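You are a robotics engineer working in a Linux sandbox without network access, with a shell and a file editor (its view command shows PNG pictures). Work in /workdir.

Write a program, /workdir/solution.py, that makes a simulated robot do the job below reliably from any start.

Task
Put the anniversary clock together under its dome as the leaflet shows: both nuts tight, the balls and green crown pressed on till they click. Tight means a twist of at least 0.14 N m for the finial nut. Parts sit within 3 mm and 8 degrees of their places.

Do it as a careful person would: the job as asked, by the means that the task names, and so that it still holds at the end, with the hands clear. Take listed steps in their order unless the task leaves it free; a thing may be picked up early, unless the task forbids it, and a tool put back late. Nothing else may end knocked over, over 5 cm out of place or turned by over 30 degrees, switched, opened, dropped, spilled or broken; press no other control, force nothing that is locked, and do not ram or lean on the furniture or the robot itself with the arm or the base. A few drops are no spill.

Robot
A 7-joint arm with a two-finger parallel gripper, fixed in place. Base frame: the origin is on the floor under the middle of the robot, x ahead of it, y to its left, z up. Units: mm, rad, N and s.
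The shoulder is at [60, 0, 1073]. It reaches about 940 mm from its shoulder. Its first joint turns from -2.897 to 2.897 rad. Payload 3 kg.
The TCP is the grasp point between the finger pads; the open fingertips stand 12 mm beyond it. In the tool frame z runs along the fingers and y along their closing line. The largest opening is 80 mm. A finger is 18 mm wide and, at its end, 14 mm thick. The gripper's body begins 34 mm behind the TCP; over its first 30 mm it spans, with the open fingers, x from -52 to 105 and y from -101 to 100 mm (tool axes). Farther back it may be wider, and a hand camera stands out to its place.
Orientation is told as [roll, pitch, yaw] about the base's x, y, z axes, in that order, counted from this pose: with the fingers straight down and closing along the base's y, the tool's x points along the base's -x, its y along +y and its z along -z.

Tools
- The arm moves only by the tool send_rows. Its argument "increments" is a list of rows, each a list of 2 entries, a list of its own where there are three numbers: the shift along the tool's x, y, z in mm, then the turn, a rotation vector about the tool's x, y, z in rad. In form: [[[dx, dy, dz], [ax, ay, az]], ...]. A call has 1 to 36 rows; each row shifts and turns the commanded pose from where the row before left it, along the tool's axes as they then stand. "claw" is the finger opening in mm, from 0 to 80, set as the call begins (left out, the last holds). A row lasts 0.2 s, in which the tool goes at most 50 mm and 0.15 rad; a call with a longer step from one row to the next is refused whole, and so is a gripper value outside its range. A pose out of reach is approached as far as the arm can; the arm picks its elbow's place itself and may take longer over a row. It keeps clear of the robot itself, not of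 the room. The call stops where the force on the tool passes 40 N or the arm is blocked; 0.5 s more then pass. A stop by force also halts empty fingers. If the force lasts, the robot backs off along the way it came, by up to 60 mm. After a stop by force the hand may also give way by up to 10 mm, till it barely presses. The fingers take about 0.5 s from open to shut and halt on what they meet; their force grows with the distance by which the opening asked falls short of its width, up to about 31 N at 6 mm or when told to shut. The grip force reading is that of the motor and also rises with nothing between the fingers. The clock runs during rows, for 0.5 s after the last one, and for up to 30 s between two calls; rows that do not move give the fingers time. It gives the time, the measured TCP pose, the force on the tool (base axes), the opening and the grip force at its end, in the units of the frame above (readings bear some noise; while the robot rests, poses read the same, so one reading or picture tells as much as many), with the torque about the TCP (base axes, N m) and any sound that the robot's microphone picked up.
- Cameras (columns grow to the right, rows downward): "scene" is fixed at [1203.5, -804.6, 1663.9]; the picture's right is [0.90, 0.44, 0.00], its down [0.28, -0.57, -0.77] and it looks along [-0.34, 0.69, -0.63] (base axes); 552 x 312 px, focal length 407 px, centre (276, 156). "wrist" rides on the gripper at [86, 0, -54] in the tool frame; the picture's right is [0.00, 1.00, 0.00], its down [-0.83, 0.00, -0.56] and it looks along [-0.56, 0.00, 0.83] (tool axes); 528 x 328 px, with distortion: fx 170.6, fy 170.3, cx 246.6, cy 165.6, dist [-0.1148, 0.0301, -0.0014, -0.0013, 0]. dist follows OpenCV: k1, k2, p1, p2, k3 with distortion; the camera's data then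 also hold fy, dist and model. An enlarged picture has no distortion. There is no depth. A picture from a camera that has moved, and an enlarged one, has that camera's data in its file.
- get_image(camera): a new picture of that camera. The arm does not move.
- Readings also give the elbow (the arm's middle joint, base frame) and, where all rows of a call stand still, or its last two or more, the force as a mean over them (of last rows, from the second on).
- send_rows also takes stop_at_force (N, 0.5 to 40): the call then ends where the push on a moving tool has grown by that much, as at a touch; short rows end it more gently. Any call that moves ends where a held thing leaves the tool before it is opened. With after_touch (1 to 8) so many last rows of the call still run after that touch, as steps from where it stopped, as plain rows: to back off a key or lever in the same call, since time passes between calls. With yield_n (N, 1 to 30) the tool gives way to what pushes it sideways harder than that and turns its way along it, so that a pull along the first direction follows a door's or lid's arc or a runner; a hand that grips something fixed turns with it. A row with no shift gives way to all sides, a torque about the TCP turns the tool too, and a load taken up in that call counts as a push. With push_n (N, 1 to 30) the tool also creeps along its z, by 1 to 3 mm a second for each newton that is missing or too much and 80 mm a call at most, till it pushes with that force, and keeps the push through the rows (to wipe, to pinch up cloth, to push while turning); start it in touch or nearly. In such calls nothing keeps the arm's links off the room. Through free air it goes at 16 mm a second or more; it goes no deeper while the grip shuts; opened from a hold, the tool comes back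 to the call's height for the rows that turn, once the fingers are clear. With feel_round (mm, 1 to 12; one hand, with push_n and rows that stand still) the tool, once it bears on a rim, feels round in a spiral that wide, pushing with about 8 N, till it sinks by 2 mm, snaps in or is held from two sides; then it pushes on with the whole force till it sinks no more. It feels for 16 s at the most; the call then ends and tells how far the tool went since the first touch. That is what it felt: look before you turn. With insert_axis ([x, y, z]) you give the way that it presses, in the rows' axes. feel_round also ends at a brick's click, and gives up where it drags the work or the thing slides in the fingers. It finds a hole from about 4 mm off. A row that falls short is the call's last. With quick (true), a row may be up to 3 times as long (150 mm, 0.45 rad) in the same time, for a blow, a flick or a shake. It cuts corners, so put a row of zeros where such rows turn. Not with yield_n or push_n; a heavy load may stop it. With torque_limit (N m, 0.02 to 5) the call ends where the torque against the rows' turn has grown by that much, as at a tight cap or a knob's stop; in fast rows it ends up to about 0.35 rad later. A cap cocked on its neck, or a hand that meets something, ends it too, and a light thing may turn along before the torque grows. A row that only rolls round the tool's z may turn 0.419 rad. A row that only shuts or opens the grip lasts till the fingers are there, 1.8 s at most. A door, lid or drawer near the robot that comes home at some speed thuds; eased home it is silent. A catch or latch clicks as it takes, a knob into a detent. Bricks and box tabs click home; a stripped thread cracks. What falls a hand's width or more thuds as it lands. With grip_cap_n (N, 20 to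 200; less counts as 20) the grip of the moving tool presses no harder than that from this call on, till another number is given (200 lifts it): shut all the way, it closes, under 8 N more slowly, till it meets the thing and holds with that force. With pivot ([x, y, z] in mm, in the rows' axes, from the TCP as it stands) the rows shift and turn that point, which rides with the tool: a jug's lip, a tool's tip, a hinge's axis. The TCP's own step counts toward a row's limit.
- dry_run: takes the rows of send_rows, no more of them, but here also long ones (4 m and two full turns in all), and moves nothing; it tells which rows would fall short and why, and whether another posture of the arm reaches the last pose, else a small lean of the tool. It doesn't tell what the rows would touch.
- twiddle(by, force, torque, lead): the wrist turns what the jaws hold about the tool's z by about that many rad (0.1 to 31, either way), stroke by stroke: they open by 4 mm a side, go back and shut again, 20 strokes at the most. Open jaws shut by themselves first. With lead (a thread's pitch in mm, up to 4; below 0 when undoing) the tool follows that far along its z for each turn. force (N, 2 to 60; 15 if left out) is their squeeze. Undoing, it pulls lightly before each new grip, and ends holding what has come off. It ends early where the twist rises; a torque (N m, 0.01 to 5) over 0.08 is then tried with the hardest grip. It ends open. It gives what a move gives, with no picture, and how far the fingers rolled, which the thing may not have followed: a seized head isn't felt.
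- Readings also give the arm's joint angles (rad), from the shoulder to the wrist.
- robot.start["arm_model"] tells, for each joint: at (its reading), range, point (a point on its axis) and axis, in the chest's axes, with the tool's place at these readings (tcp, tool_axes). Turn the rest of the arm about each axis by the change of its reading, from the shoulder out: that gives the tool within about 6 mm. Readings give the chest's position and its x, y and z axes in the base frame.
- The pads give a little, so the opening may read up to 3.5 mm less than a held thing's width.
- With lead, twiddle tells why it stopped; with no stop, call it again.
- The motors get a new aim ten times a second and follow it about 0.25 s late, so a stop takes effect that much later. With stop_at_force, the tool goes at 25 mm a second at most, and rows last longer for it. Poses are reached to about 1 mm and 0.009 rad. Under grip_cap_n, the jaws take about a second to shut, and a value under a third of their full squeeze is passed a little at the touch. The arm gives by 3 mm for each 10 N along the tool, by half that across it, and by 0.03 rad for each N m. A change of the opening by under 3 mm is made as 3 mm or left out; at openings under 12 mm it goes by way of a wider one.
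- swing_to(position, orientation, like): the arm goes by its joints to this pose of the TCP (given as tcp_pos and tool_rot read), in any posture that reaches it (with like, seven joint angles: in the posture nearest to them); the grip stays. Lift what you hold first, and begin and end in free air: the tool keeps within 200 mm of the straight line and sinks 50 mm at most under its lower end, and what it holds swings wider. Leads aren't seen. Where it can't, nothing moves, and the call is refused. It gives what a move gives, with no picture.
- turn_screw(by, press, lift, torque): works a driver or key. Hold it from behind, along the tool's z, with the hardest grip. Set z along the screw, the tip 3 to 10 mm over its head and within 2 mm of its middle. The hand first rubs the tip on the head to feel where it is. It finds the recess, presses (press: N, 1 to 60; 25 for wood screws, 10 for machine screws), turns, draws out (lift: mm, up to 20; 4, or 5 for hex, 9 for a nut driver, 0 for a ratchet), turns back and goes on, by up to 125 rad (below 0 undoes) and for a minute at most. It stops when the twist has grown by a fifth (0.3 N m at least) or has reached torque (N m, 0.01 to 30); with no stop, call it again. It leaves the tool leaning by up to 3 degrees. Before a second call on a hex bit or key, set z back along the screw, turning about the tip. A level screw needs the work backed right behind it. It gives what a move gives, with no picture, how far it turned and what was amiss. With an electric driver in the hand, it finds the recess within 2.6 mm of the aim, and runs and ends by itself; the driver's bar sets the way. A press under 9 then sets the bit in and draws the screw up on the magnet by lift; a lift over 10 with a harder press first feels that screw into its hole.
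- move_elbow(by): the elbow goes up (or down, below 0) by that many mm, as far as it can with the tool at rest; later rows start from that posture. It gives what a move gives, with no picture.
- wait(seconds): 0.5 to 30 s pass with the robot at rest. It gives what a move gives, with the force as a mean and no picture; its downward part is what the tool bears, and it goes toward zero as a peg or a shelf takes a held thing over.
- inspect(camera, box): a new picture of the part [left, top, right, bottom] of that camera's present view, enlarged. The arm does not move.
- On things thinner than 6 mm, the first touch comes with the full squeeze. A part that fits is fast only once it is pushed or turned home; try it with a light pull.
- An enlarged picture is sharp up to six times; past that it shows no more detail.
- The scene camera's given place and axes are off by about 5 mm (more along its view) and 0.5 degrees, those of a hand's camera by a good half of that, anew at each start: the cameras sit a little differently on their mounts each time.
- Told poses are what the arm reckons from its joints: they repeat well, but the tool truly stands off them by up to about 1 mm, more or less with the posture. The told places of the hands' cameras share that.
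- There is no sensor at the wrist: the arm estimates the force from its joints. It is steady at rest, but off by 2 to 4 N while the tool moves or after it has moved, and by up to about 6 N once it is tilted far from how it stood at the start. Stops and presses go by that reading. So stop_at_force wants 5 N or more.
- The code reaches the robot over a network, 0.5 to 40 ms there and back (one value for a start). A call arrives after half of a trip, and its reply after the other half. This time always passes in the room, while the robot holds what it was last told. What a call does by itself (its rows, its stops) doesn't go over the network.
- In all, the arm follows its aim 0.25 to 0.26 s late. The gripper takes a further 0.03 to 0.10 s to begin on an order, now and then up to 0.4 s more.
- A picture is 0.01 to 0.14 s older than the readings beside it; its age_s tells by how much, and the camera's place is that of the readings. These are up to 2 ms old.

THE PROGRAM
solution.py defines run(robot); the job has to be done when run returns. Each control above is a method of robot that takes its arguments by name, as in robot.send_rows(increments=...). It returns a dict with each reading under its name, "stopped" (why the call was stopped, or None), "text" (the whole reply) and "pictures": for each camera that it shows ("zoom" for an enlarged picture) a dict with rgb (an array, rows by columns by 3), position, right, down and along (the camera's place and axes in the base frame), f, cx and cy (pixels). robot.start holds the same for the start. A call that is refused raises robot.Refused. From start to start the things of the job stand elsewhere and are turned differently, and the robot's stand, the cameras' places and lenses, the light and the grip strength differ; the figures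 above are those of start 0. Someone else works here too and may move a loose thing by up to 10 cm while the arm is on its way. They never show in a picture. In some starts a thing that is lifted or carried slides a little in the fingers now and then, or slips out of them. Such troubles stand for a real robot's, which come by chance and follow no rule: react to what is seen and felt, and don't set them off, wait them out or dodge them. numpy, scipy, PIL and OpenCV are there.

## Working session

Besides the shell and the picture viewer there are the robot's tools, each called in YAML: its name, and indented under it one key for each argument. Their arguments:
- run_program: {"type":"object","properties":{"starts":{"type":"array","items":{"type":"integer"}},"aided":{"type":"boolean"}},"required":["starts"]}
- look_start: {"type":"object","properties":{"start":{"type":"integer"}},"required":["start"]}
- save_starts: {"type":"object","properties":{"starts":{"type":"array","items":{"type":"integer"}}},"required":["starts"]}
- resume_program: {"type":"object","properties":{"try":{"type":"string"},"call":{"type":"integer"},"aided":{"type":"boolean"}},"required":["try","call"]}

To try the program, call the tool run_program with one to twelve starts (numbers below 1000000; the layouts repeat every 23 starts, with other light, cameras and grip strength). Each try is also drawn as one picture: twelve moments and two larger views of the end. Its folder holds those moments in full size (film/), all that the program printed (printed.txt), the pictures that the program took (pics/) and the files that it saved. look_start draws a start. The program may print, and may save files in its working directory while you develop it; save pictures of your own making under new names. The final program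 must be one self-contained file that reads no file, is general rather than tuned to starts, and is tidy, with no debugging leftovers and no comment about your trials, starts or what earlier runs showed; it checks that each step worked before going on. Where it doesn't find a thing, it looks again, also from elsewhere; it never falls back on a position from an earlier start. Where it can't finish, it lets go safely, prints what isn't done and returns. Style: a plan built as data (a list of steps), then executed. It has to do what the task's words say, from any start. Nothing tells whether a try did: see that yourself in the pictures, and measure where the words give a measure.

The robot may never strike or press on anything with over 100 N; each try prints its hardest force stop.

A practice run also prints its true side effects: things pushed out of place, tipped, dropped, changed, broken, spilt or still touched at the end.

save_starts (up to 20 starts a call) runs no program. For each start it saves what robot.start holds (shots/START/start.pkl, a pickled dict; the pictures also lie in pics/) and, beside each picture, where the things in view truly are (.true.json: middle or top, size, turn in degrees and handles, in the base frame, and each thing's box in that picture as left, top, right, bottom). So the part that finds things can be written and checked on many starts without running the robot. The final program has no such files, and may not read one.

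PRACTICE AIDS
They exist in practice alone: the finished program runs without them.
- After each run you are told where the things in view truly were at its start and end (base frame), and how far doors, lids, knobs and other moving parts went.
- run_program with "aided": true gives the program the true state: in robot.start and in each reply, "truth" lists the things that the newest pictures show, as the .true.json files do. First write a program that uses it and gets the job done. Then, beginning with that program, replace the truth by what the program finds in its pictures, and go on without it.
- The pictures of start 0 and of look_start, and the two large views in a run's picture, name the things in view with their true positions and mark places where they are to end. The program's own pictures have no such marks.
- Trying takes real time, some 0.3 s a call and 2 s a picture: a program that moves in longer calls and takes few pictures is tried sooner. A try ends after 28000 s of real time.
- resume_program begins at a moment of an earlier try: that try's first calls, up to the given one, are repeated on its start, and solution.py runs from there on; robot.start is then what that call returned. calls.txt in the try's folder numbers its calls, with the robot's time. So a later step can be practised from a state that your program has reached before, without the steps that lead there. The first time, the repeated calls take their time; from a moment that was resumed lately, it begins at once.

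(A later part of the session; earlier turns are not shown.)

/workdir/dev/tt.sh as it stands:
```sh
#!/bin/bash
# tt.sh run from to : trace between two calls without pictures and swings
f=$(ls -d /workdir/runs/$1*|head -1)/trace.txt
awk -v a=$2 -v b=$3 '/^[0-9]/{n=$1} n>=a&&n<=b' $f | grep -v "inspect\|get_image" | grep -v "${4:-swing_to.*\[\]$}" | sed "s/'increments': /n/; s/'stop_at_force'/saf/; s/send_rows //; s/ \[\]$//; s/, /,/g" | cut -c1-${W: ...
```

run_program:
  starts: [0,1,2,3,4,7,11,13,15,20]
  aided: true

```text
start 0: the program ran to its end; ended at 1540 s after 1144 calls; force stops 0; side effects: none; picture: runs/037_start0/film.png
truly, at the start (base frame, mm): clock base middle [721.0, 271.0, 801.0], turned 122.0 degrees; pendulum middle [677.0, 453.0, 769.0], turned 3.0 degrees; pillar foot middle [508.0, 337.0, 757.0], turned -94.0 degrees; clock pillar middle [716.0, 73.0, 771.0], turned 119.0 degrees; pillar foot middle [418.0, 231.0, 746.0], turned 28.0 degrees; clock pillar middle [560.0, 345.0, 771.0], turned 138.0 degrees; clock platform middle [909.0, -203.0, 747.0], turned 10.0 degrees; clock movement middle [638.0, 118.0, 781.0], turned 69.0 degrees; glass dome middle [897.0, 148.0, 860.0], turned -161.0 degrees; pendulum ball middle [391.0, 497.0, 749.0], turned -166.0 degrees; pendulum ball middle [403.0, 276.0, 749.0], turned -1.0 degrees; finial nut middle [554.0, 184.0, 749.0], turned 8.0 degrees; finial nut middle [788.0, 74.0, 749.0], turned 129.0 degrees; clock parts board middle [452.0, 325.0, 749.0], turned -45.0 degrees
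truly, at the end (base frame, mm): clock base middle [721.0, 269.0, 801.0], turned 119.0 degrees; pendulum middle [722.0, 269.0, 804.0], turned 122.0 degrees; pillar foot middle [745.0, 227.0, 777.0], turned -110.0 degrees; clock pillar middle [698.0, 311.0, 814.0], turned 134.0 degrees; pillar foot middle [698.0, 311.0, 777.0], turned 70.0 degrees; clock pillar middle [745.0, 227.0, 814.0], turned 122.0 degrees; clock platform middle [721.0, 268.0, 852.0], turned 120.0 degrees; clock movement middle [638.0, 118.0, 781.0], turned 69.0 degrees; glass dome middle [897.0, 148.0, 860.0], turned -161.0 degrees; pendulum ball middle [708.0, 291.0, 789.0], turned -105.0 degrees; pendulum ball middle [699.0, 255.0, 789.0], turned 163.0 degrees; pendulum ball middle [744.0, 283.0, 789.0], turned 121.0 degrees; pendulum ball middle [735.0, 247.0, 789.0], turned -71.0 degrees; finial nut middle [554.0, 184.0, 749.0], turned 8.0 degrees; finial nut middle [698.0, 311.0, 871.0], turned 141.0 degrees; clock crown middle [310.0, 632.0, 748.0], turned -50.0 degrees
[127] trouble (put the pendulum on the centre pin): the fingers did not get hold of the pendulum
[136] trouble (put the pendulum on the centre pin): the pendulum is not where it was
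[295] trouble (press ball 1 onto the pendulum): the ball did not go on
[705] trouble (lay the platform on the pillars): the platform is not where it was
[793] trouble (screw nut 1 tight): the nut is not on the clock
[840] trouble (screw nut 1 tight): the arm was stopped on its way (None)
[889] trouble (screw nut 1 tight): the arm was stopped on its way (None)
[939] trouble (screw nut 1 tight): the arm was stopped on its way (None)
[989] trouble (screw nut 1 tight): the arm was stopped on its way (None)
[1039] trouble (screw nut 1 tight): the arm was stopped on its way (None)
[1089] trouble (screw nut 1 tight): the arm was stopped on its way (None)
[1139] trouble (screw nut 1 tight): the arm was stopped on its way (None)
[1144] not done: screw nut 1 tight; screw nut 2 tight; stand the movement on the platform; press the crown onto the movement; set the dome over the clock; stand clear
calls 1144 pics 521 real 2079s cpu 203s

start 1: the program ran to its end; ended at 1095 s after 604 calls; force stops 1, the hardest at 53 N; side effects: ac dome is still touched; picture: runs/037_start1/film.png
truly, at the start (base frame, mm): clock base middle [300.0, 490.0, 801.0], turned 0.0 degrees; pendulum middle [298.0, 643.0, 769.0], turned 52.0 degrees; pillar foot middle [128.0, 571.0, 746.0], turned -110.0 degrees; clock pillar middle [273.0, 285.0, 771.0], turned 61.0 degrees; pillar foot middle [141.0, 525.0, 746.0], turned 33.0 degrees; clock pillar middle [138.0, 609.0, 771.0], turned 91.0 degrees; clock platform middle [499.0, 412.0, 751.0], turned 152.0 degrees; clock movement middle [213.0, 340.0, 781.0], turned -156.0 degrees; glass dome middle [555.0, 614.0, 860.0], turned 78.0 degrees; pendulum ball middle [-9.0, 636.0, 749.0], turned -115.0 degrees; pendulum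 ball middle [94.0, 396.0, 760.0], turned 114.0 degrees; pendulum ball middle [124.0, 300.0, 749.0], turned -108.0 degrees; pendulum ball middle [39.0, 509.0, 749.0], turned -28.0 degrees; finial nut middle [423.0, 630.0, 749.0], turned -176.0 degrees; finial nut middle [526.0, 496.0, 749.0], turned -15.0 degrees; clock crown middle [211.0, 684.0, 748.0], turned 128.0 degrees
truly, at the end (base frame, mm): clock base middle [297.0, 490.0, 801.0], turned 1.0 degrees; pendulum middle [297.0, 491.0, 804.0], turned 179.0 degrees; pillar foot middle [346.0, 491.0, 777.0], turned -139.0 degrees; clock pillar middle [250.0, 489.0, 814.0], turned 83.0 degrees; clock pillar middle [345.0, 491.0, 814.0], turned 63.0 degrees; clock platform middle [297.0, 490.0, 852.0], turned -178.0 degrees; clock movement middle [213.0, 340.0, 781.0], turned -156.0 degrees; glass dome middle [-292.0, 332.0, 869.0], turned 157.0 degrees; pendulum ball middle [323.0, 490.0, 789.0], turned -57.0 degrees; pendulum ball middle [297.0, 465.0, 789.0], turned -69.0 degrees; pendulum ball middle [271.0, 491.0, 789.0], turned 46.0 degrees; finial nut middle [455.0, 704.0, 749.0], turned -90.0 degrees; finial nut middle [249.0, 489.0, 865.0], turned 154.0 degrees; clock crown middle [211.0, 684.0, 748.0], turned 128.0 degrees; clock parts board middle [33.0, 391.0, 749.0], turned 2.0 degrees
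[464] trouble (screw nut 1 tight): the nut is not where it was
[604] trouble (screw nut 2 tight): the arm was stopped on its way (stopped in row 16: the force on the tool passed its limit at 53 N (the readings are from after the stop); the commanded pose is now the measured one)
[604] trouble (screw nut 2 tight): there is no clear way for the arm
[604] trouble (screw nut 2 tight): there is no clear way for the arm
[604] trouble (screw nut 2 tight): there is no clear way for the arm
[604] trouble (screw nut 2 tight): there is no clear way for the arm
[604] trouble (screw nut 2 tight): there is no clear way for the arm
[604] trouble (screw nut 2 tight): there is no clear way for the arm
[604] trouble (screw nut 2 tight): there is no clear way for the arm
[604] could not stand clear: there is no clear way for the arm
[604] not done: screw nut 2 tight; stand the movement on the platform; press the crown onto the movement; set the dome over the clock; stand clear
calls 604 pics 215 real 1814s cpu 181s

start 2: the program ran to its end; ended at 4130 s after 2709 calls; force stops 0; side effects: none; picture: runs/037_start2/film.png
truly, at the start (base frame, mm): clock base middle [642.0, 225.0, 801.0], turned -50.0 degrees; pendulum middle [540.0, 51.0, 769.0], turned 175.0 degrees; pillar foot middle [406.0, 385.0, 746.0], turned -61.0 degrees; clock pillar middle [467.0, 414.0, 771.0], turned -80.0 degrees; pillar foot middle [587.0, 421.0, 746.0], turned 67.0 degrees; clock pillar middle [346.0, 235.0, 782.0], turned -72.0 degrees; clock platform middle [424.0, 134.0, 747.0], turned 96.0 degrees; clock movement middle [752.0, 313.0, 781.0], turned -49.0 degrees; glass dome middle [859.0, 107.0, 860.0], turned -106.0 degrees; pendulum ball middle [569.0, 474.0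, 749.0], turned -126.0 degrees; pendulum ball middle [449.0, 541.0, 749.0], turned 79.0 degrees; pendulum ball middle [187.0, 367.0, 750.0], turned 106.0 degrees; pendulum ball middle [378.0, 522.0, 749.0], turned -117.0 degrees; finial nut middle [758.0, -80.0, 749.0], turned -110.0 degrees; finial nut middle [764.0, 15.0, 749.0], turned 43.0 degrees; clock crown middle [545.0, 369.0, 748.0], turned 91.0 degrees
truly, at the end (base frame, mm): pillar foot middle [406.0, 385.0, 746.0], turned -61.0 degrees; clock pillar middle [467.0, 414.0, 771.0], turned -80.0 degrees; pillar foot middle [587.0, 421.0, 746.0], turned 67.0 degrees; clock pillar middle [346.0, 235.0, 782.0], turned -72.0 degrees; clock platform middle [424.0, 134.0, 747.0], turned 96.0 degrees; clock movement middle [132.0, 520.0, 781.0], turned 0.0 degrees; glass dome middle [859.0, 107.0, 860.0], turned -106.0 degrees; pendulum ball middle [388.0, 449.0, 750.0], turned -93.0 degrees; clock crown middle [545.0, 369.0, 748.0], turned 91.0 degrees; clock parts board middle [341.0, 291.0, 749.0], turned -40.0 degrees
[80] trouble (put the pendulum on the centre pin): the pendulum is not where it was
[654] trouble (press ball 4 onto the pendulum): the ball did not go on
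[990] trouble (press ball 4 onto the pendulum): the ball did not go on
[1319] trouble (press ball 4 onto the pendulum): the ball did not go on
[1658] trouble (press ball 4 onto the pendulum): the ball did not go on
[1993] trouble (press ball 4 onto the pendulum): the ball slipped out of the fingers
[2350] trouble (press ball 4 onto the pendulum): the ball did not go on
[2684] trouble (press ball 4 onto the pendulum): the ball did not go on
[2709] trouble (press ball 4 onto the pendulum): the arm was stopped on its way (the held thing left the tool; the commanded pose is now the measured one)
[2709] could not stand clear: the ball slipped out of the fingers
[2709] not done: press ball 4 onto the pendulum; square the pendulum; put foot 1 on its rod; put foot 2 on its rod; put pillar 1 on its rod; put pillar 2 on its rod; lay the platform on the pillars; screw nut 1 tight; screw nut 2 tight; stand the movement on the platform; press the crown onto the movement; set the dome over the clock; stand clear
calls 2709 pics 760 real 3730s cpu 220s

start 3: the program ran to its end; ended at 1302 s after 775 calls; force stops 0; side effects: none; picture: runs/037_start3/film.png
truly, at the start (base frame, mm): clock base middle [493.0, 502.0, 801.0], turned -47.0 degrees; pendulum middle [378.0, 645.0, 769.0], turned 44.0 degrees; pillar foot middle [354.0, 776.0, 746.0], turned -17.0 degrees; clock pillar middle [144.0, 563.0, 771.0], turned 100.0 degrees; pillar foot middle [424.0, 717.0, 746.0], turned -48.0 degrees; clock pillar middle [132.0, 699.0, 747.0], turned -138.0 degrees; clock platform middle [568.0, 172.0, 751.0], turned 63.0 degrees; clock movement middle [589.0, 398.0, 781.0], turned -37.0 degrees; glass dome middle [818.0, 240.0, 860.0], turned -120.0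 degrees; pendulum ball middle [178.0, 496.0, 749.0], turned -154.0 degrees; pendulum ball middle [352.0, 378.0, 749.0], turned 128.0 degrees; pendulum ball middle [260.0, 521.0, 760.0], turned 25.0 degrees; pendulum ball middle [181.0, 723.0, 749.0], turned -44.0 degrees; finial nut middle [347.0, 452.0, 749.0], turned 32.0 degrees; finial nut middle [690.0, 440.0, 749.0], turned -14.0 degrees; clock crown middle [566.0, 613.0, 748.0], turned -146.0 degrees
truly, at the end (base frame, mm): clock base middle [498.0, 490.0, 801.0], turned -48.0 degrees; pendulum middle [498.0, 490.0, 804.0], turned 131.0 degrees; pillar foot middle [530.0, 455.0, 777.0], turned -128.0 degrees; clock pillar middle [466.0, 526.0, 814.0], turned 68.0 degrees; clock pillar middle [530.0, 455.0, 814.0], turned -55.0 degrees; clock platform middle [499.0, 491.0, 852.0], turned 132.0 degrees; clock movement middle [589.0, 398.0, 781.0], turned -37.0 degrees; glass dome middle [818.0, 240.0, 860.0], turned -120.0 degrees; pendulum ball middle [478.0, 473.0, 789.0], turned -115.0 degrees; finial nut middle [530.0, 455.0, 871.0], turned -80.0 degrees; finial nut middle [466.0, 526.0, 865.0], turned 142.0 degrees; clock crown middle [688.0, 66.0, 748.0], turned 124.0 degrees; platform rest middle [512.0, 232.0, 749.0], turned -59.0 degrees
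[340] trouble (put foot 1 on its rod): the foot is not where it was
[522] trouble (lay the platform on the pillars): the fingers did not get hold of the platform
[537] trouble (lay the platform on the pillars): the platform is not where it was
[686] trouble (screw nut 2 tight): the nut is not on the clock
[735] trouble (screw nut 2 tight): there is no view of the nut
[741] trouble (screw nut 2 tight): there is no view of the nut
[747] trouble (screw nut 2 tight): there is no view of the nut
[753] trouble (screw nut 2 tight): there is no view of the nut
[759] trouble (screw nut 2 tight): there is no view of the nut
[765] trouble (screw nut 2 tight): there is no view of the nut
[771] trouble (screw nut 2 tight): there is no view of the nut
[775] not done: screw nut 2 tight; stand the movement on the platform; press the crown onto the movement; set the dome over the clock; stand clear
calls 775 pics 338 real 2034s cpu 182s

start 4: the program ran to its end; ended at 2980 s after 1782 calls; force stops 0; side effects: ac ball1 on the floor; picture: runs/037_start4/film.png
truly, at the start (base frame, mm): clock base middle [550.0, 413.0, 801.0], turned -48.0 degrees; pendulum middle [473.0, 721.0, 769.0], turned -125.0 degrees; pillar foot middle [434.0, 564.0, 746.0], turned -129.0 degrees; clock pillar middle [184.0, 596.0, 771.0], turned 174.0 degrees; pillar foot middle [447.0, 507.0, 746.0], turned -17.0 degrees; clock pillar middle [146.0, 553.0, 771.0], turned 115.0 degrees; clock platform middle [667.0, 173.0, 765.0], turned -119.0 degrees; clock movement middle [406.0, 352.0, 781.0], turned 48.0 degrees; glass dome middle [909.0, 278.0, 860.0], turned 72.0 degrees; pendulum ball middle [367.0, 378.0, 749.0], turned -41.0 degrees; pendulum ball middle [301.0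, 421.0, 749.0], turned 26.0 degrees; pendulum ball middle [592.0, 603.0, 749.0], turned -70.0 degrees; pendulum ball middle [281.0, 472.0, 749.0], turned -83.0 degrees; finial nut middle [457.0, 317.0, 749.0], turned 41.0 degrees; finial nut middle [506.0, 284.0, 749.0], turned -104.0 degrees; clock crown middle [637.0, 556.0, 748.0], turned 38.0 degrees
truly, at the end (base frame, mm): clock base middle [550.0, 412.0, 801.0], turned -48.0 degrees; pendulum middle [551.0, 412.0, 804.0], turned -47.0 degrees; pillar foot middle [434.0, 564.0, 746.0], turned -129.0 degrees; clock pillar middle [184.0, 596.0, 771.0], turned 174.0 degrees; pillar foot middle [447.0, 507.0, 746.0], turned -17.0 degrees; clock pillar middle [146.0, 553.0, 771.0], turned 115.0 degrees; clock platform middle [667.0, 173.0, 765.0], turned -119.0 degrees; clock movement middle [406.0, 352.0, 781.0], turned 48.0 degrees; glass dome middle [909.0, 278.0, 860.0], turned 72.0 degrees; pendulum ball middle [367.0, 378.0, 749.0], turned -41.0 degrees; pendulum ball middle [28.0, -746.0, 9.0], turned -114.0 degrees; pendulum ball middle [281.0, 472.0, 749.0], turned -83.0 degrees; finial nut middle [71.0, 656.0, 749.0], turned 1.0 degrees; finial nut middle [506.0, 284.0, 749.0], turned -104.0 degrees; platform rest middle [629.0, 174.0, 749.0], turned -16.0 degrees
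[242] trouble (press ball 1 onto the pendulum): the ball did not go on
[313] trouble (press ball 2 onto the pendulum): the ball slipped out of the fingers
[644] trouble (press ball 2 onto the pendulum): the ball did not go on
[954] trouble (press ball 2 onto the pendulum): the ball did not go on
[1149] trouble (press ball 2 onto the pendulum): the ball slipped out of the fingers
[1477] trouble (press ball 2 onto the pendulum): the ball did not go on
[1618] trouble (press ball 2 onto the pendulum): the ball slipped out of the fingers
[1779] trouble (press ball 2 onto the pendulum): the arm was stopped on its way (the held thing left the tool; the commanded pose is now the measured one)
[1779] trouble (press ball 2 onto the pendulum): the ball slipped out of the fingers
[1782] not done: press ball 2 onto the pendulum; press ball 3 onto the pendulum; press ball 4 onto the pendulum; square the pendulum; put foot 1 on its rod; put foot 2 on its rod; put pillar 1 on its rod; put pillar 2 on its rod; lay the platform on the pillars; screw nut 1 tight; screw nut 2 tight; stand the movement on the platform; press the crown onto the movement; set the dome over the clock; stand clear
calls 1782 pics 505 real 2934s cpu 208s

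start 7: the simulator could not run this start; take another

start 11: the program ran to its end; ended at 1178 s after 894 calls; force stops 0; side effects: none; picture: runs/037_start11/film.png
truly, at the start (base frame, mm): clock base middle [499.0, 503.0, 801.0], turned -60.0 degrees; pendulum middle [288.0, 419.0, 769.0], turned 79.0 degrees; pillar foot middle [72.0, 561.0, 746.0], turned -140.0 degrees; clock pillar middle [187.0, 698.0, 771.0], turned -92.0 degrees; pillar foot middle [412.0, 614.0, 746.0], turned -145.0 degrees; clock pillar middle [27.0, 584.0, 771.0], turned 1.0 degrees; clock platform middle [600.0, 264.0, 747.0], turned -63.0 degrees; clock movement middle [622.0, 370.0, 781.0], turned 77.0 degrees; glass dome middle [712.0, 138.0, 860.0], turned -51.0 degrees; pendulum ball middle [43.0, 630.0, 749.0], turned 145.0 degrees; pendulum ball middle [387.0, 574.0, 749.0], turned 0.0 degrees; pendulum ball middle [375.0, 308.0, 749.0], turned 162.0 degrees; pendulum ball middle [146.0, 450.0, 749.0], turned -17.0 degrees; finial nut middle [386.0, 400.0, 749.0], turned -133.0 degrees; finial nut middle [519.0, 158.0, 749.0], turned -149.0 degrees; clock crown middle [373.0, 443.0, 748.0], turned -113.0 degrees
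truly, at the end (base frame, mm): clock base middle [495.0, 503.0, 801.0], turned -60.0 degrees; pendulum middle [495.0, 503.0, 804.0], turned 120.0 degrees; pillar foot middle [519.0, 461.0, 777.0], turned 175.0 degrees; clock pillar middle [470.0, 544.0, 814.0], turned -126.0 degrees; pillar foot middle [470.0, 544.0, 777.0], turned -159.0 degrees; clock pillar middle [519.0, 462.0, 814.0], turned -34.0 degrees; clock platform middle [494.0, 502.0, 852.0], turned 120.0 degrees; clock movement middle [622.0, 370.0, 781.0], turned 77.0 degrees; glass dome middle [712.0, 138.0, 860.0], turned -51.0 degrees; pendulum ball middle [472.0, 490.0, 789.0], turned -50.0 degrees; pendulum ball middle [508.0, 480.0, 789.0], turned 75.0 degrees; pendulum ball middle [482.0, 525.0, 789.0], turned 26.0 degrees; finial nut middle [386.0, 400.0, 749.0], turned -133.0 degrees; finial nut middle [471.0, 544.0, 871.0], turned 151.0 degrees; clock crown middle [373.0, 443.0, 748.0], turned -113.0 degrees; platform rest middle [467.0, 269.0, 749.0], turned -45.0 degrees
[49] trouble (make room round the base): the pendulum is not where it was
[543] trouble (screw nut 1 tight): the nut is not on the clock
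[590] trouble (screw nut 1 tight): the arm was stopped on its way (None)
[640] trouble (screw nut 1 tight): the arm was stopped on its way (None)
[689] trouble (screw nut 1 tight): the arm was stopped on its way (None)
[739] trouble (screw nut 1 tight): the arm was stopped on its way (None)
[789] trouble (screw nut 1 tight): the arm was stopped on its way (None)
[839] trouble (screw nut 1 tight): the arm was stopped on its way (None)
[889] trouble (screw nut 1 tight): the arm was stopped on its way (None)
[894] not done: screw nut 1 tight; screw nut 2 tight; stand the movement on the platform; press the crown onto the movement; set the dome over the clock; stand clear
calls 894 pics 431 real 1744s cpu 168s

start 13: the simulator could not run this start; take another

start 15: the program did not end by itself; ended at 22 s after 48 calls; force stops 0; side effects: none; picture: runs/037_start15/film.png
truly, at the start (base frame, mm): clock base middle [540.0, 250.0, 801.0], turned -90.0 degrees; pendulum middle [353.0, 567.0, 769.0], turned -179.0 degrees; pillar foot middle [558.0, 674.0, 746.0], turned -18.0 degrees; clock pillar middle [552.0, 557.0, 771.0], turned -96.0 degrees; pillar foot middle [477.0, 736.0, 746.0], turned 92.0 degrees; clock pillar middle [549.0, 360.0, 771.0], turned -97.0 degrees; clock platform middle [659.0, 101.0, 747.0], turned -85.0 degrees; clock movement middle [474.0, -53.0, 781.0], turned -27.0 degrees; glass dome middle [534.0, -198.0, 860.0], turned -46.0 degrees; pendulum ball middle [424.0, 701.0, 749.0], turned -138.0 degrees; pendulum ball middle [552.0, 471.0, 749.0], turned -107.0 degrees; pendulum ball middle [565.0, 602.0, 749.0], turned 146.0 degrees; pendulum ball middle [495.0, 430.0, 760.0], turned 33.0 degrees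; finial nut middle [392.0, 226.0, 749.0], turned -36.0 degrees; finial nut middle [354.0, 128.0, 749.0], turned 8.0 degrees; clock crown middle [611.0, 556.0, 748.0], turned 86.0 degrees
truly, at the end (base frame, mm): clock base middle [540.0, 250.0, 801.0], turned -90.0 degrees; pendulum middle [353.0, 567.0, 769.0], turned -179.0 degrees; pillar foot middle [558.0, 674.0, 746.0], turned -18.0 degrees; clock pillar middle [552.0, 557.0, 771.0], turned -96.0 degrees; pillar foot middle [477.0, 736.0, 746.0], turned 92.0 degrees; clock pillar middle [549.0, 360.0, 771.0], turned -97.0 degrees; clock platform middle [659.0, 101.0, 747.0], turned -85.0 degrees; clock movement middle [474.0, -53.0, 781.0], turned -27.0 degrees; glass dome middle [534.0, -198.0, 860.0], turned -46.0 degrees; pendulum ball middle [424.0, 701.0, 749.0], turned -138.0 degrees; pendulum ball middle [552.0, 471.0, 749.0], turned -107.0 degrees; pendulum ball middle [565.0, 602.0, 749.0], turned 146.0 degrees; pendulum ball middle [495.0, 430.0, 760.0], turned 33.0 degrees; finial nut middle [392.0, 226.0, 749.0], turned -36.0 degrees; finial nut middle [354.0, 128.0, 749.0], turned 8.0 degrees; clock crown middle [611.0, 556.0, 748.0], turned 86.0 degrees

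start 20: the simulator could not run this start; take another
```

```bash
cd /workdir; free -m; ls runs/037_start15; tail -3 runs/037_start15/printed.txt; tail -2 runs/037_start15/calls.txt | cut -c1-200; ls -d runs/037*; W=220 dev/tt.sh 037_start11 528 545;  W=260 dev/tt.sh 037_start11 586 591 xxx
```

```text
               total        used        free      shared  buff/cache   available
Mem:            3984         325        3706          13         151        3658
Swap:              0           0           0
calls.txt
film
film.png
pics
printed.txt
solution.py
trace.txt
47 22.4 s inspect
48 22.5 s inspect
runs/037_start0
runs/037_start1
runs/037_start11
runs/037_start13
runs/037_start15
runs/037_start2
runs/037_start20
runs/037_start3
runs/037_start4
runs/037_start7
   # held nut [0.78] in tool [-7.03,0.06,3.44] [1.0,-0.0,-0.02] ERR [-0.6,-0.8,-0.0] tilt 0/1 yaw -29/151.0
   # update base 1 True [0.72] [496.72,500.39,740.19] ERR [-1.3,-0.6,-0.3] tilt 0/0 yaw 120/-59.0
531 {n4,saf: 8.0} -> 857.2 [469.4,543.4,873.9] [0.175,1.557,2.8] F[-4.3,1.9,-1.7] w17.8
532 {n2,saf: 8.0} -> 858.3 [469.8,543.4,871.0] [0.187,1.557,2.81] F[-3.5,1.3,-1.5] w17.8
533 {n5,'push_n': 8,'feel_round': 4,'insert_axis': [-1.0,-0.0,0.01]} -> 864.2 [468.0,545.1,863.8] [-0.333,1.555,2.294] F[-2.4,5.1,-2.7] w17.8 ['the tool went since the first touch: [-2.5,1.4,0.0]','stopped in row 5: it s
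534 {n2,'claw': 33.0} -> 865.5 [469.2,544.5,863.3] [-0.337,1.555,2.288] F[-3.0,2.1,-2.3] w32.8
535 {n6} -> 867.4 [408.6,578.6,864.1] [-0.358,1.555,2.269] F[-3.7,1.0,-1.0] w32.8
   # height_over TROUBLE the nut is not on the clock
   # PRINT trouble (screw nut 1 tight): the nut is not on the clock
   # STATE 543
544 {n2,'claw': 80.0} -> 880.8 [469.7,537.9,968.5] [0.001,0.004,-2.224] F[-0.9,-0.2,0.2] w80.0
587 swing_to {} -> 914.9 [584.9,206.6,1130.3] [0.004,0.304,0.375] F[-0.7,1.2,0.0] w80.0
588 swing_to {} -> 916.1 [650.6,134.5,1130.4] [0.004,0.304,0.227] F[-1.1,-1.1,-0.6] w80.0
589 swing_to REFUSED it found no way there; nothing moved
590 {n26} -> 922.2 [723.8,151.7,1109.5] [-0.002,0.354,0.227] F[-0.6,0.0,-0.9] w80.0 ['out of reach,approached as far as the arm can: row 26 (row 26: the arm is stretched; short by 22.0 mm and 0.052 rad)']
   # PRINT trouble (screw nut 1 tight): the arm was stopped on its way (None)
   # STATE 590
591 {n2,'claw': 80.0} -> 923.3 [724.3,151.7,1110.5] [-0.002,0.351,0.227] F[-0.6,-0.1,-1.5] w80.0
```

```bash
cd /workdir && W=190 dev/tt.sh 037_start0 108 136 | tail -22; echo; W=190 dev/tt.sh 037_start0 165 296 | grep "#\|stop" | head -40; echo; W=190 dev/tt.sh 037_start0 690 706 | tail -8
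```

```text
   # update base 2 True [0.81,0.82] [720.7,270.46,739.11] ERR [-0.3,-0.5,-1.4] tilt 0/0 yaw 121/122.0
   # update pendulum 2 True [0.81,0.78] [677.17,452.69,738.84] ERR [0.2,-0.3,-1.3] tilt 0/0 yaw 2/3.0
   # update leaflet 1 True [0.97] [924.94,343.78,738.33] 
   # move pendulum 0.1s ('cost',0.07,'slide',0,'open',29,29,'take z',[0.0,0.0,-1.0],'put z',[0.0,0.0,-1.0],'in tool',[0.0,0.0,51.5])
119 {n2,'claw': 29.0} -> 181.8 [667.9,456.4,891.5] [0.002,-0.002,-0.417] F[0.6,-1.5,-0.6] w29.2
   # update pendulum 1 True [0.78] [677.19,452.54,738.91] ERR [0.2,-0.5,-1.2] tilt 0/0 yaw 2/3.0
   # update leaflet 1 True [0.78] [925.49,342.55,738.3] 
123 {n3} -> 186.9 [677.6,452.5,815.7] [0.002,-0.002,1.093] F[-0.3,0.1,0.7] w29.2
124 {n7,saf: 8.0} -> 189.0 [676.4,453.3,789.9] [0.002,-0.001,1.094] F[0.6,0.1,1.1] w29.2
125 {n2,'claw': 0.0} -> 190.3 [676.3,453.3,790.0] [0.002,-0.001,1.094] F[0.7,0.1,1.0] w0.0
126 {n2,'claw': 29.0} -> 191.6 [676.3,453.3,790.0] [0.002,-0.001,1.094] F[0.6,0.1,0.9] w29.0
127 {n5} -> 193.3 [676.4,452.9,860.3] [0.002,-0.001,1.094] F[-0.1,-0.2,0.5] w29.0
   # PRINT trouble (put the pendulum on the centre pin): the fingers did not get hold of the pendulum
   # STATE 127
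   # update base 2 True [0.81,0.82] [721.04,270.56,739.16] ERR [0.0,-0.4,-1.3] tilt 0/0 yaw 121/122.0
   # update pendulum 2 False [0.01,0.01] [677.19,452.54,738.91] ERR [-39.8,-85.5,-1.2] tilt 0/0 yaw 2/-5.0
   # update leaflet 1 True [0.96] [924.07,344.67,738.39] 
   # PRINT trouble (put the pendulum on the centre pin): the pendulum is not where it was
   # STATE 136

   # update base 2 True [0.81,0.82] [720.97,270.45,739.21] ERR [-0.0,-0.6,-1.3] tilt 0/0 yaw 121/122.0
   # update pendulum 2 True [0.75,0.76] [717.94,538.2,739.04] ERR [0.9,0.2,-1.1] tilt 0/0 yaw -5/-5.0
   # update leaflet 2 True [0.91,0.93] [922.43,344.04,738.51] ERR [-12.0,-16.9,-1.4] tilt 0/0 yaw -43/-43.0
   # move pendulum 0.2s ('cost',1.61,'slide',0,'open',29,29,'take z',[0.5,-0.05,-0.87],'put z',[0.43,0.26,-0.87],'in tool',[24.0,0.0,45.1])
   # update pendulum 1 True [0.75] [717.81,537.72,738.87] ERR [0.8,-0.3,-1.2] tilt 0/0 yaw -6/-5.0
   # update leaflet 1 True [0.67] [917.29,344.97,738.61] ERR [-17.0,-16.1,-1.3] tilt 0/0 yaw -43/-43.0
   # held pendulum [0.67] in tool [23.77,0.18,45.07] [-0.5,-0.0,-0.87] ERR [0.7,-0.9,-1.8] tilt 0/0 yaw -5/-5.0
   # move pendulum 0.0s ('cost',1.05,'slide',0,'open',14.7,29,'take z',[0.5,-0.05,-0.87],'put z',[0.43,0.26,-0.87],'in tool',[23.8,0.2,45.1])
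   # held pendulum [0.65] in tool [23.85,0.06,45.07] [-0.5,-0.0,-0.87] ERR [-0.2,-0.6,-1.2] tilt 0/0 yaw 31/31.0
   # update base 1 True [0.77] [721.07,270.05,738.96] ERR [0.1,-1.0,-1.5] tilt 0/0 yaw 121/122.0
   # height pendulum -0.5 ERR [0.1,0.0,-1.4] tilt 0/0 yaw 31/33.0
   # PRINT done: put the pendulum on the centre pin
   # end put the pendulum on the centre pin True 123s real 10s cpu
   # ===== press ball 1 onto the pendulum
   # STATE 213
   # update pendulum 2 True [0.53,0.54] [721.15,269.59,773.6] ERR [0.2,-0.4,-1.5] tilt 0/0 yaw 32/33.0
   # move ball 0.9s ('cost',0.24,'slide',0,'open',33,33,'take z',[-0.09,-0.15,-0.98],'put z',[-0.15,-0.09,-0.98],'in tool',[-1.4,-0.0,13.2])
   # move ball 0.8s ('cost',0.29,'slide',0,'open',33,33,'take z',[-0.09,-0.15,-0.98],'put z',[-0.15,-0.09,-0.98],'in tool',[-1.4,-0.0,13.2])
   # move ball 1.1s ('cost',0.32,'slide',0,'open',33,33,'take z',[-0.15,-0.09,-0.98],'put z',[-0.15,-0.09,-0.98],'in tool',[-1.4,0.0,13.2])
   # move ball 3.1s ('cost',2.8,'slide',0,'open',26,33,'take z',[-0.12,-0.12,-0.98],'put z',[-0.15,-0.09,-0.98],'in tool',[-1.4,0.0,13.2])
   # update ball 2 True [0.86,0.76] [541.89,531.27,740.39] ERR [-0.1,-0.7,0.4] tilt 0/0 yaw 0/-133.0
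   # move ball 0.9s ('cost',0.24,'slide',0,'open',33,33,'take z',[-0.09,-0.15,-0.98],'put z',[-0.15,-0.09,-0.98],'in tool',[-1.4,-0.0,13.2])
   # update ball 1 True [0.67] [540.92,529.79,740.38] ERR [-1.1,-2.2,0.4] tilt 0/0 yaw 0/-133.0
   # held ball [0.85] in tool [-2.26,0.02,14.63] [0.17,0.0,-0.99] ERR [-0.2,-1.3,-1.7] tilt 0/0 yaw 0/-133.0
   # move ball 0.1s ('cost',0.12,'slide',0,'open',19,33,'take z',[-0.09,-0.15,-0.98],'put z',[-0.15,-0.09,-0.99],'in tool',[-2.3,0.0,14.6])
   # held ball [0.9] in tool [-1.36,0.05,13.83] [0.17,0.0,-0.99] ERR [-1.4,-1.4,-0.3] tilt 0/0 yaw -28/-161.0
   # update pendulum 1 True [0.62] [720.82,269.52,773.86] ERR [-0.2,-0.6,-1.2] tilt 0/0 yaw 32/33.0
240 {n8,saf: 8.0} -> 351.7 [743.1,283.4,800.4] [0.003,0.168,0.566] F[-1.3,-1.4,2.3] w17.5 ["stopped in row 8: the force on the tool changed by as much as was asked; the commanded pose now li
   # move ball 0.0s ('cost',0.12,'slide',0.0,'open',19,33,'take z',[-0.15,-0.09,-0.98],'put z',[-0.12,-0.12,-0.99],'in tool',[-1.4,0.1,13.8])
   # lower -> -0.97 ERR [238.5,132.9,83.0] tilt 0/0 yaw -28/106.0
   # update ball 2 True [0.79,0.86] [553.93,481.63,740.4] ERR [-0.1,-0.4,0.4] tilt 0/0 yaw -15/-148.0
   # hole None ERR [-0.1,-0.4,0.4] tilt 0/0 yaw -15/-148.0
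   # PRINT trouble (press ball 1 onto the pendulum): the ball did not go on
   # STATE 295

699 {n7,saf: 8.0} -> 1090.7 [506.7,592.7,757.0] [-0.001,-0.529,2.196] F[-3.0,-1.1,1.2] w33.4 ["stopped in row 7: the force on the tool changed by as much as was asked; the commanded pose now
   # lower -> 0.4 ERR [414.5,-816.1,-0.8] tilt 0/0 yaw 9/124.0
700 {n2,'claw': 52.0} -> 1092.0 [506.7,592.7,757.0] [-0.001,-0.529,2.196] F[-2.7,-0.9,1.1] w52.2
701 {n6} -> 1093.9 [526.8,564.5,816.8] [-0.001,-0.529,2.196] F[-2.6,-0.4,0.1] w52.2
   # update platform 2 False [0.34,0.21] [492.72,600.75,739.14] ERR [-1.3,-11.2,-0.9] tilt 0/0 yaw 150/124.0
   # PRINT trouble (lay the platform on the pillars): the platform is not where it was
   # STATE 705
706 {n2,'claw': 80.0} -> 1102.9 [475.5,612.5,887.7] [0.001,-0.002,-0.621] F[-0.7,-2.0,-1.1] w80.0
```

```bash
cd /workdir && W=190 dev/tt.sh 037_start2 70 81 | grep "#"; W=190 dev/tt.sh 037_start2 330 660 | grep "#\|stop" | grep -v "update \(pillar\|foot\|crown\|base\|movement\|board\)" | head -60
```

```text
   # update base 2 True [0.83,0.82] [642.1,225.3,739.84] ERR [0.1,0.3,-0.7] tilt 0/0 yaw 130/-50.0
   # update pendulum 2 True [0.77,0.79] [539.87,51.62,739.56] ERR [-0.1,0.6,-0.5] tilt 0/0 yaw 86/175.0
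   # move pendulum 0.1s ('cost',0.07,'slide',0,'open',29,29,'take z',[0.0,0.0,-1.0],'put z',[0.0,0.0,-1.0],'in tool',[0.0,0.0,51.5])
   # update pendulum 1 False [0.08] [539.87,51.62,739.56] ERR [3.9,-54.4,-0.5] tilt 0/0 yaw 86/180.0
   # PRINT trouble (put the pendulum on the centre pin): the pendulum is not where it was
   # STATE 80
   # update ball 2 True [0.74,0.65] [185.75,366.93,741.08] ERR [-1.2,-0.1,0.1] tilt 0/53 yaw 0/106.0
   # move ball 0.7s ('cost',0.47,'slide',0,'open',33,33,'take z',[-0.09,-0.15,-0.98],'put z',[0.13,0.12,-0.98],'in tool',[1.4,-0.0,13.2])
   # update ball 1 True [0.72] [186.66,368.55,741.02] ERR [-0.3,1.6,0.0] tilt 0/53 yaw 0/106.0
   # held ball [0.83] in tool [1.19,-0.19,13.47] [-0.17,0.0,-0.98] ERR [-0.1,1.4,0.2] tilt 0/53 yaw -0/106.0
   # move ball 0.1s ('cost',0.39,'slide',0,'open',19,33,'take z',[-0.08,-0.15,-0.98],'put z',[0.13,0.12,-0.98],'in tool',[1.2,-0.2,13.5])
   # held ball [0.59] in tool [0.69,-0.15,13.78] [-0.17,0.0,-0.98] ERR [-0.1,-1.4,-0.2] tilt 0/52 yaw 161/-93.0
   # update pendulum 1 True [0.68] [640.82,223.4,774.34] ERR [-0.1,-0.7,-0.8] tilt 0/0 yaw 131/-49.0
351 {n8,saf: 8.0} -> 537.1 [619.9,204.9,802.3] [0.007,-0.173,0.719] F[0.2,1.4,2.0] w17.8 ["stopped in row 7: the force on the tool changed by as much as was asked; the commanded pose now lie
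   # move ball 0.0s ('cost',0.24,'slide',0.0,'open',19,33,'take z',[0.13,0.12,-0.99],'put z',[-0.12,0.12,-0.98],'in tool',[0.7,-0.2,13.8])
359 {n7,saf: 8.0} -> 551.1 [281.1,519.3,754.0] [0.002,-0.176,2.357] F[0.4,0.0,2.2] w17.8 ["stopped in row 7: the force on the tool changed by as much as was asked; the commanded pose now lie
   # lower -> -0.89 ERR [-4.2,-37.9,43.5] tilt 0/0 yaw 161/141.0
   # update ball 2 True [0.77,0.66] [278.13,516.38,741.09] ERR [0.1,1.4,1.1] tilt 0/81 yaw -105/-9.0
   # hole [0.21,0.97,-0.14] ERR [0.1,1.4,1.1] tilt 0/81 yaw -105/-9.0
   # move ball 0.0s None
   # move ball 0.5s ('cost',0.15,'slide',0.0,'open',33,33,'take z',[-0.08,-0.15,-0.98],'put z',[-0.09,-0.15,-0.98],'in tool',[1.4,-0.0,13.2])
   # update ball 1 True [0.79] [279.14,517.98,741.25] ERR [1.1,3.0,1.2] tilt 0/81 yaw 78/-9.0
   # lower -> -0.15 ERR [0.1,1.0,1.2] tilt 0/81 yaw 78/-12.0
   # update ball 2 True [0.71,0.76] [278.54,518.47,741.09] ERR [-0.5,1.5,1.1] tilt 0/81 yaw 75/-12.0
   # hole [0.24,0.96,-0.17] ERR [-0.5,1.5,1.1] tilt 0/81 yaw 75/-12.0
   # move ball 0.0s None
   # move ball 0.5s ('cost',0.15,'slide',0.0,'open',33,33,'take z',[-0.08,-0.15,-0.98],'put z',[-0.09,-0.15,-0.98],'in tool',[1.4,-0.0,13.2])
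   # update ball 1 True [0.78] [279.35,520.01,741.34] ERR [0.3,3.0,1.3] tilt 0/81 yaw 76/-12.0
   # lower -> -0.06 ERR [-0.7,2.0,1.3] tilt 0/81 yaw 76/-13.0
   # update ball 2 True [0.69,0.76] [279.55,518.58,741.09] ERR [0.6,0.6,1.1] tilt 0/81 yaw 75/-13.0
   # hole [0.29,0.95,-0.15] ERR [0.6,0.6,1.1] tilt 0/81 yaw 75/-13.0
   # move ball 0.0s None
   # move ball 0.5s ('cost',0.15,'slide',0.0,'open',33,33,'take z',[-0.05,-0.17,-0.98],'put z',[-0.04,-0.17,-0.98],'in tool',[-1.4,0.0,13.2])
   # update ball 1 True [0.74] [279.45,517.78,741.31] ERR [0.4,-0.2,1.3] tilt 0/81 yaw 73/-13.0
   # lower -> 0.11 ERR [-1.6,-2.2,1.3] tilt 0/81 yaw 73/-11.0
   # update ball 2 True [0.76,0.7] [280.98,520.6,741.1] ERR [-0.0,0.6,1.1] tilt 0/81 yaw 75/-11.0
   # hole [0.24,0.96,-0.17] ERR [-0.0,0.6,1.1] tilt 0/81 yaw 75/-11.0
   # move ball 0.0s None
   # move ball 0.6s ('cost',0.15,'slide',0.0,'open',33,33,'take z',[-0.08,-0.15,-0.98],'put z',[-0.09,-0.15,-0.98],'in tool',[1.4,-0.0,13.2])
   # update ball 1 True [0.79] [281.93,522.43,741.27] ERR [0.9,2.4,1.3] tilt 0/81 yaw 76/-11.0
   # lower -> -0.02 ERR [2.9,5.4,1.3] tilt 0/81 yaw 76/-12.0
   # update ball 2 True [0.7,0.78] [278.82,518.5,741.13] ERR [-0.2,1.5,1.1] tilt 0/81 yaw 75/-12.0
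   # hole [0.29,0.95,-0.15] ERR [-0.2,1.5,1.1] tilt 0/81 yaw 75/-12.0
   # move ball 0.0s None
   # move ball 0.5s ('cost',0.15,'slide',0.0,'open',33,33,'take z',[-0.05,-0.17,-0.98],'put z',[-0.04,-0.17,-0.98],'in tool',[-1.4,0.0,13.2])
   # update ball 1 True [0.74] [278.49,517.62,741.3] ERR [-0.5,0.6,1.3] tilt 0/81 yaw 73/-12.0
   # lower -> 0.21 ERR [-2.5,-2.4,1.3] tilt 0/81 yaw 73/-11.0
   # PRINT trouble (press ball 4 onto the pendulum): the ball did not go on
   # STATE 654
```

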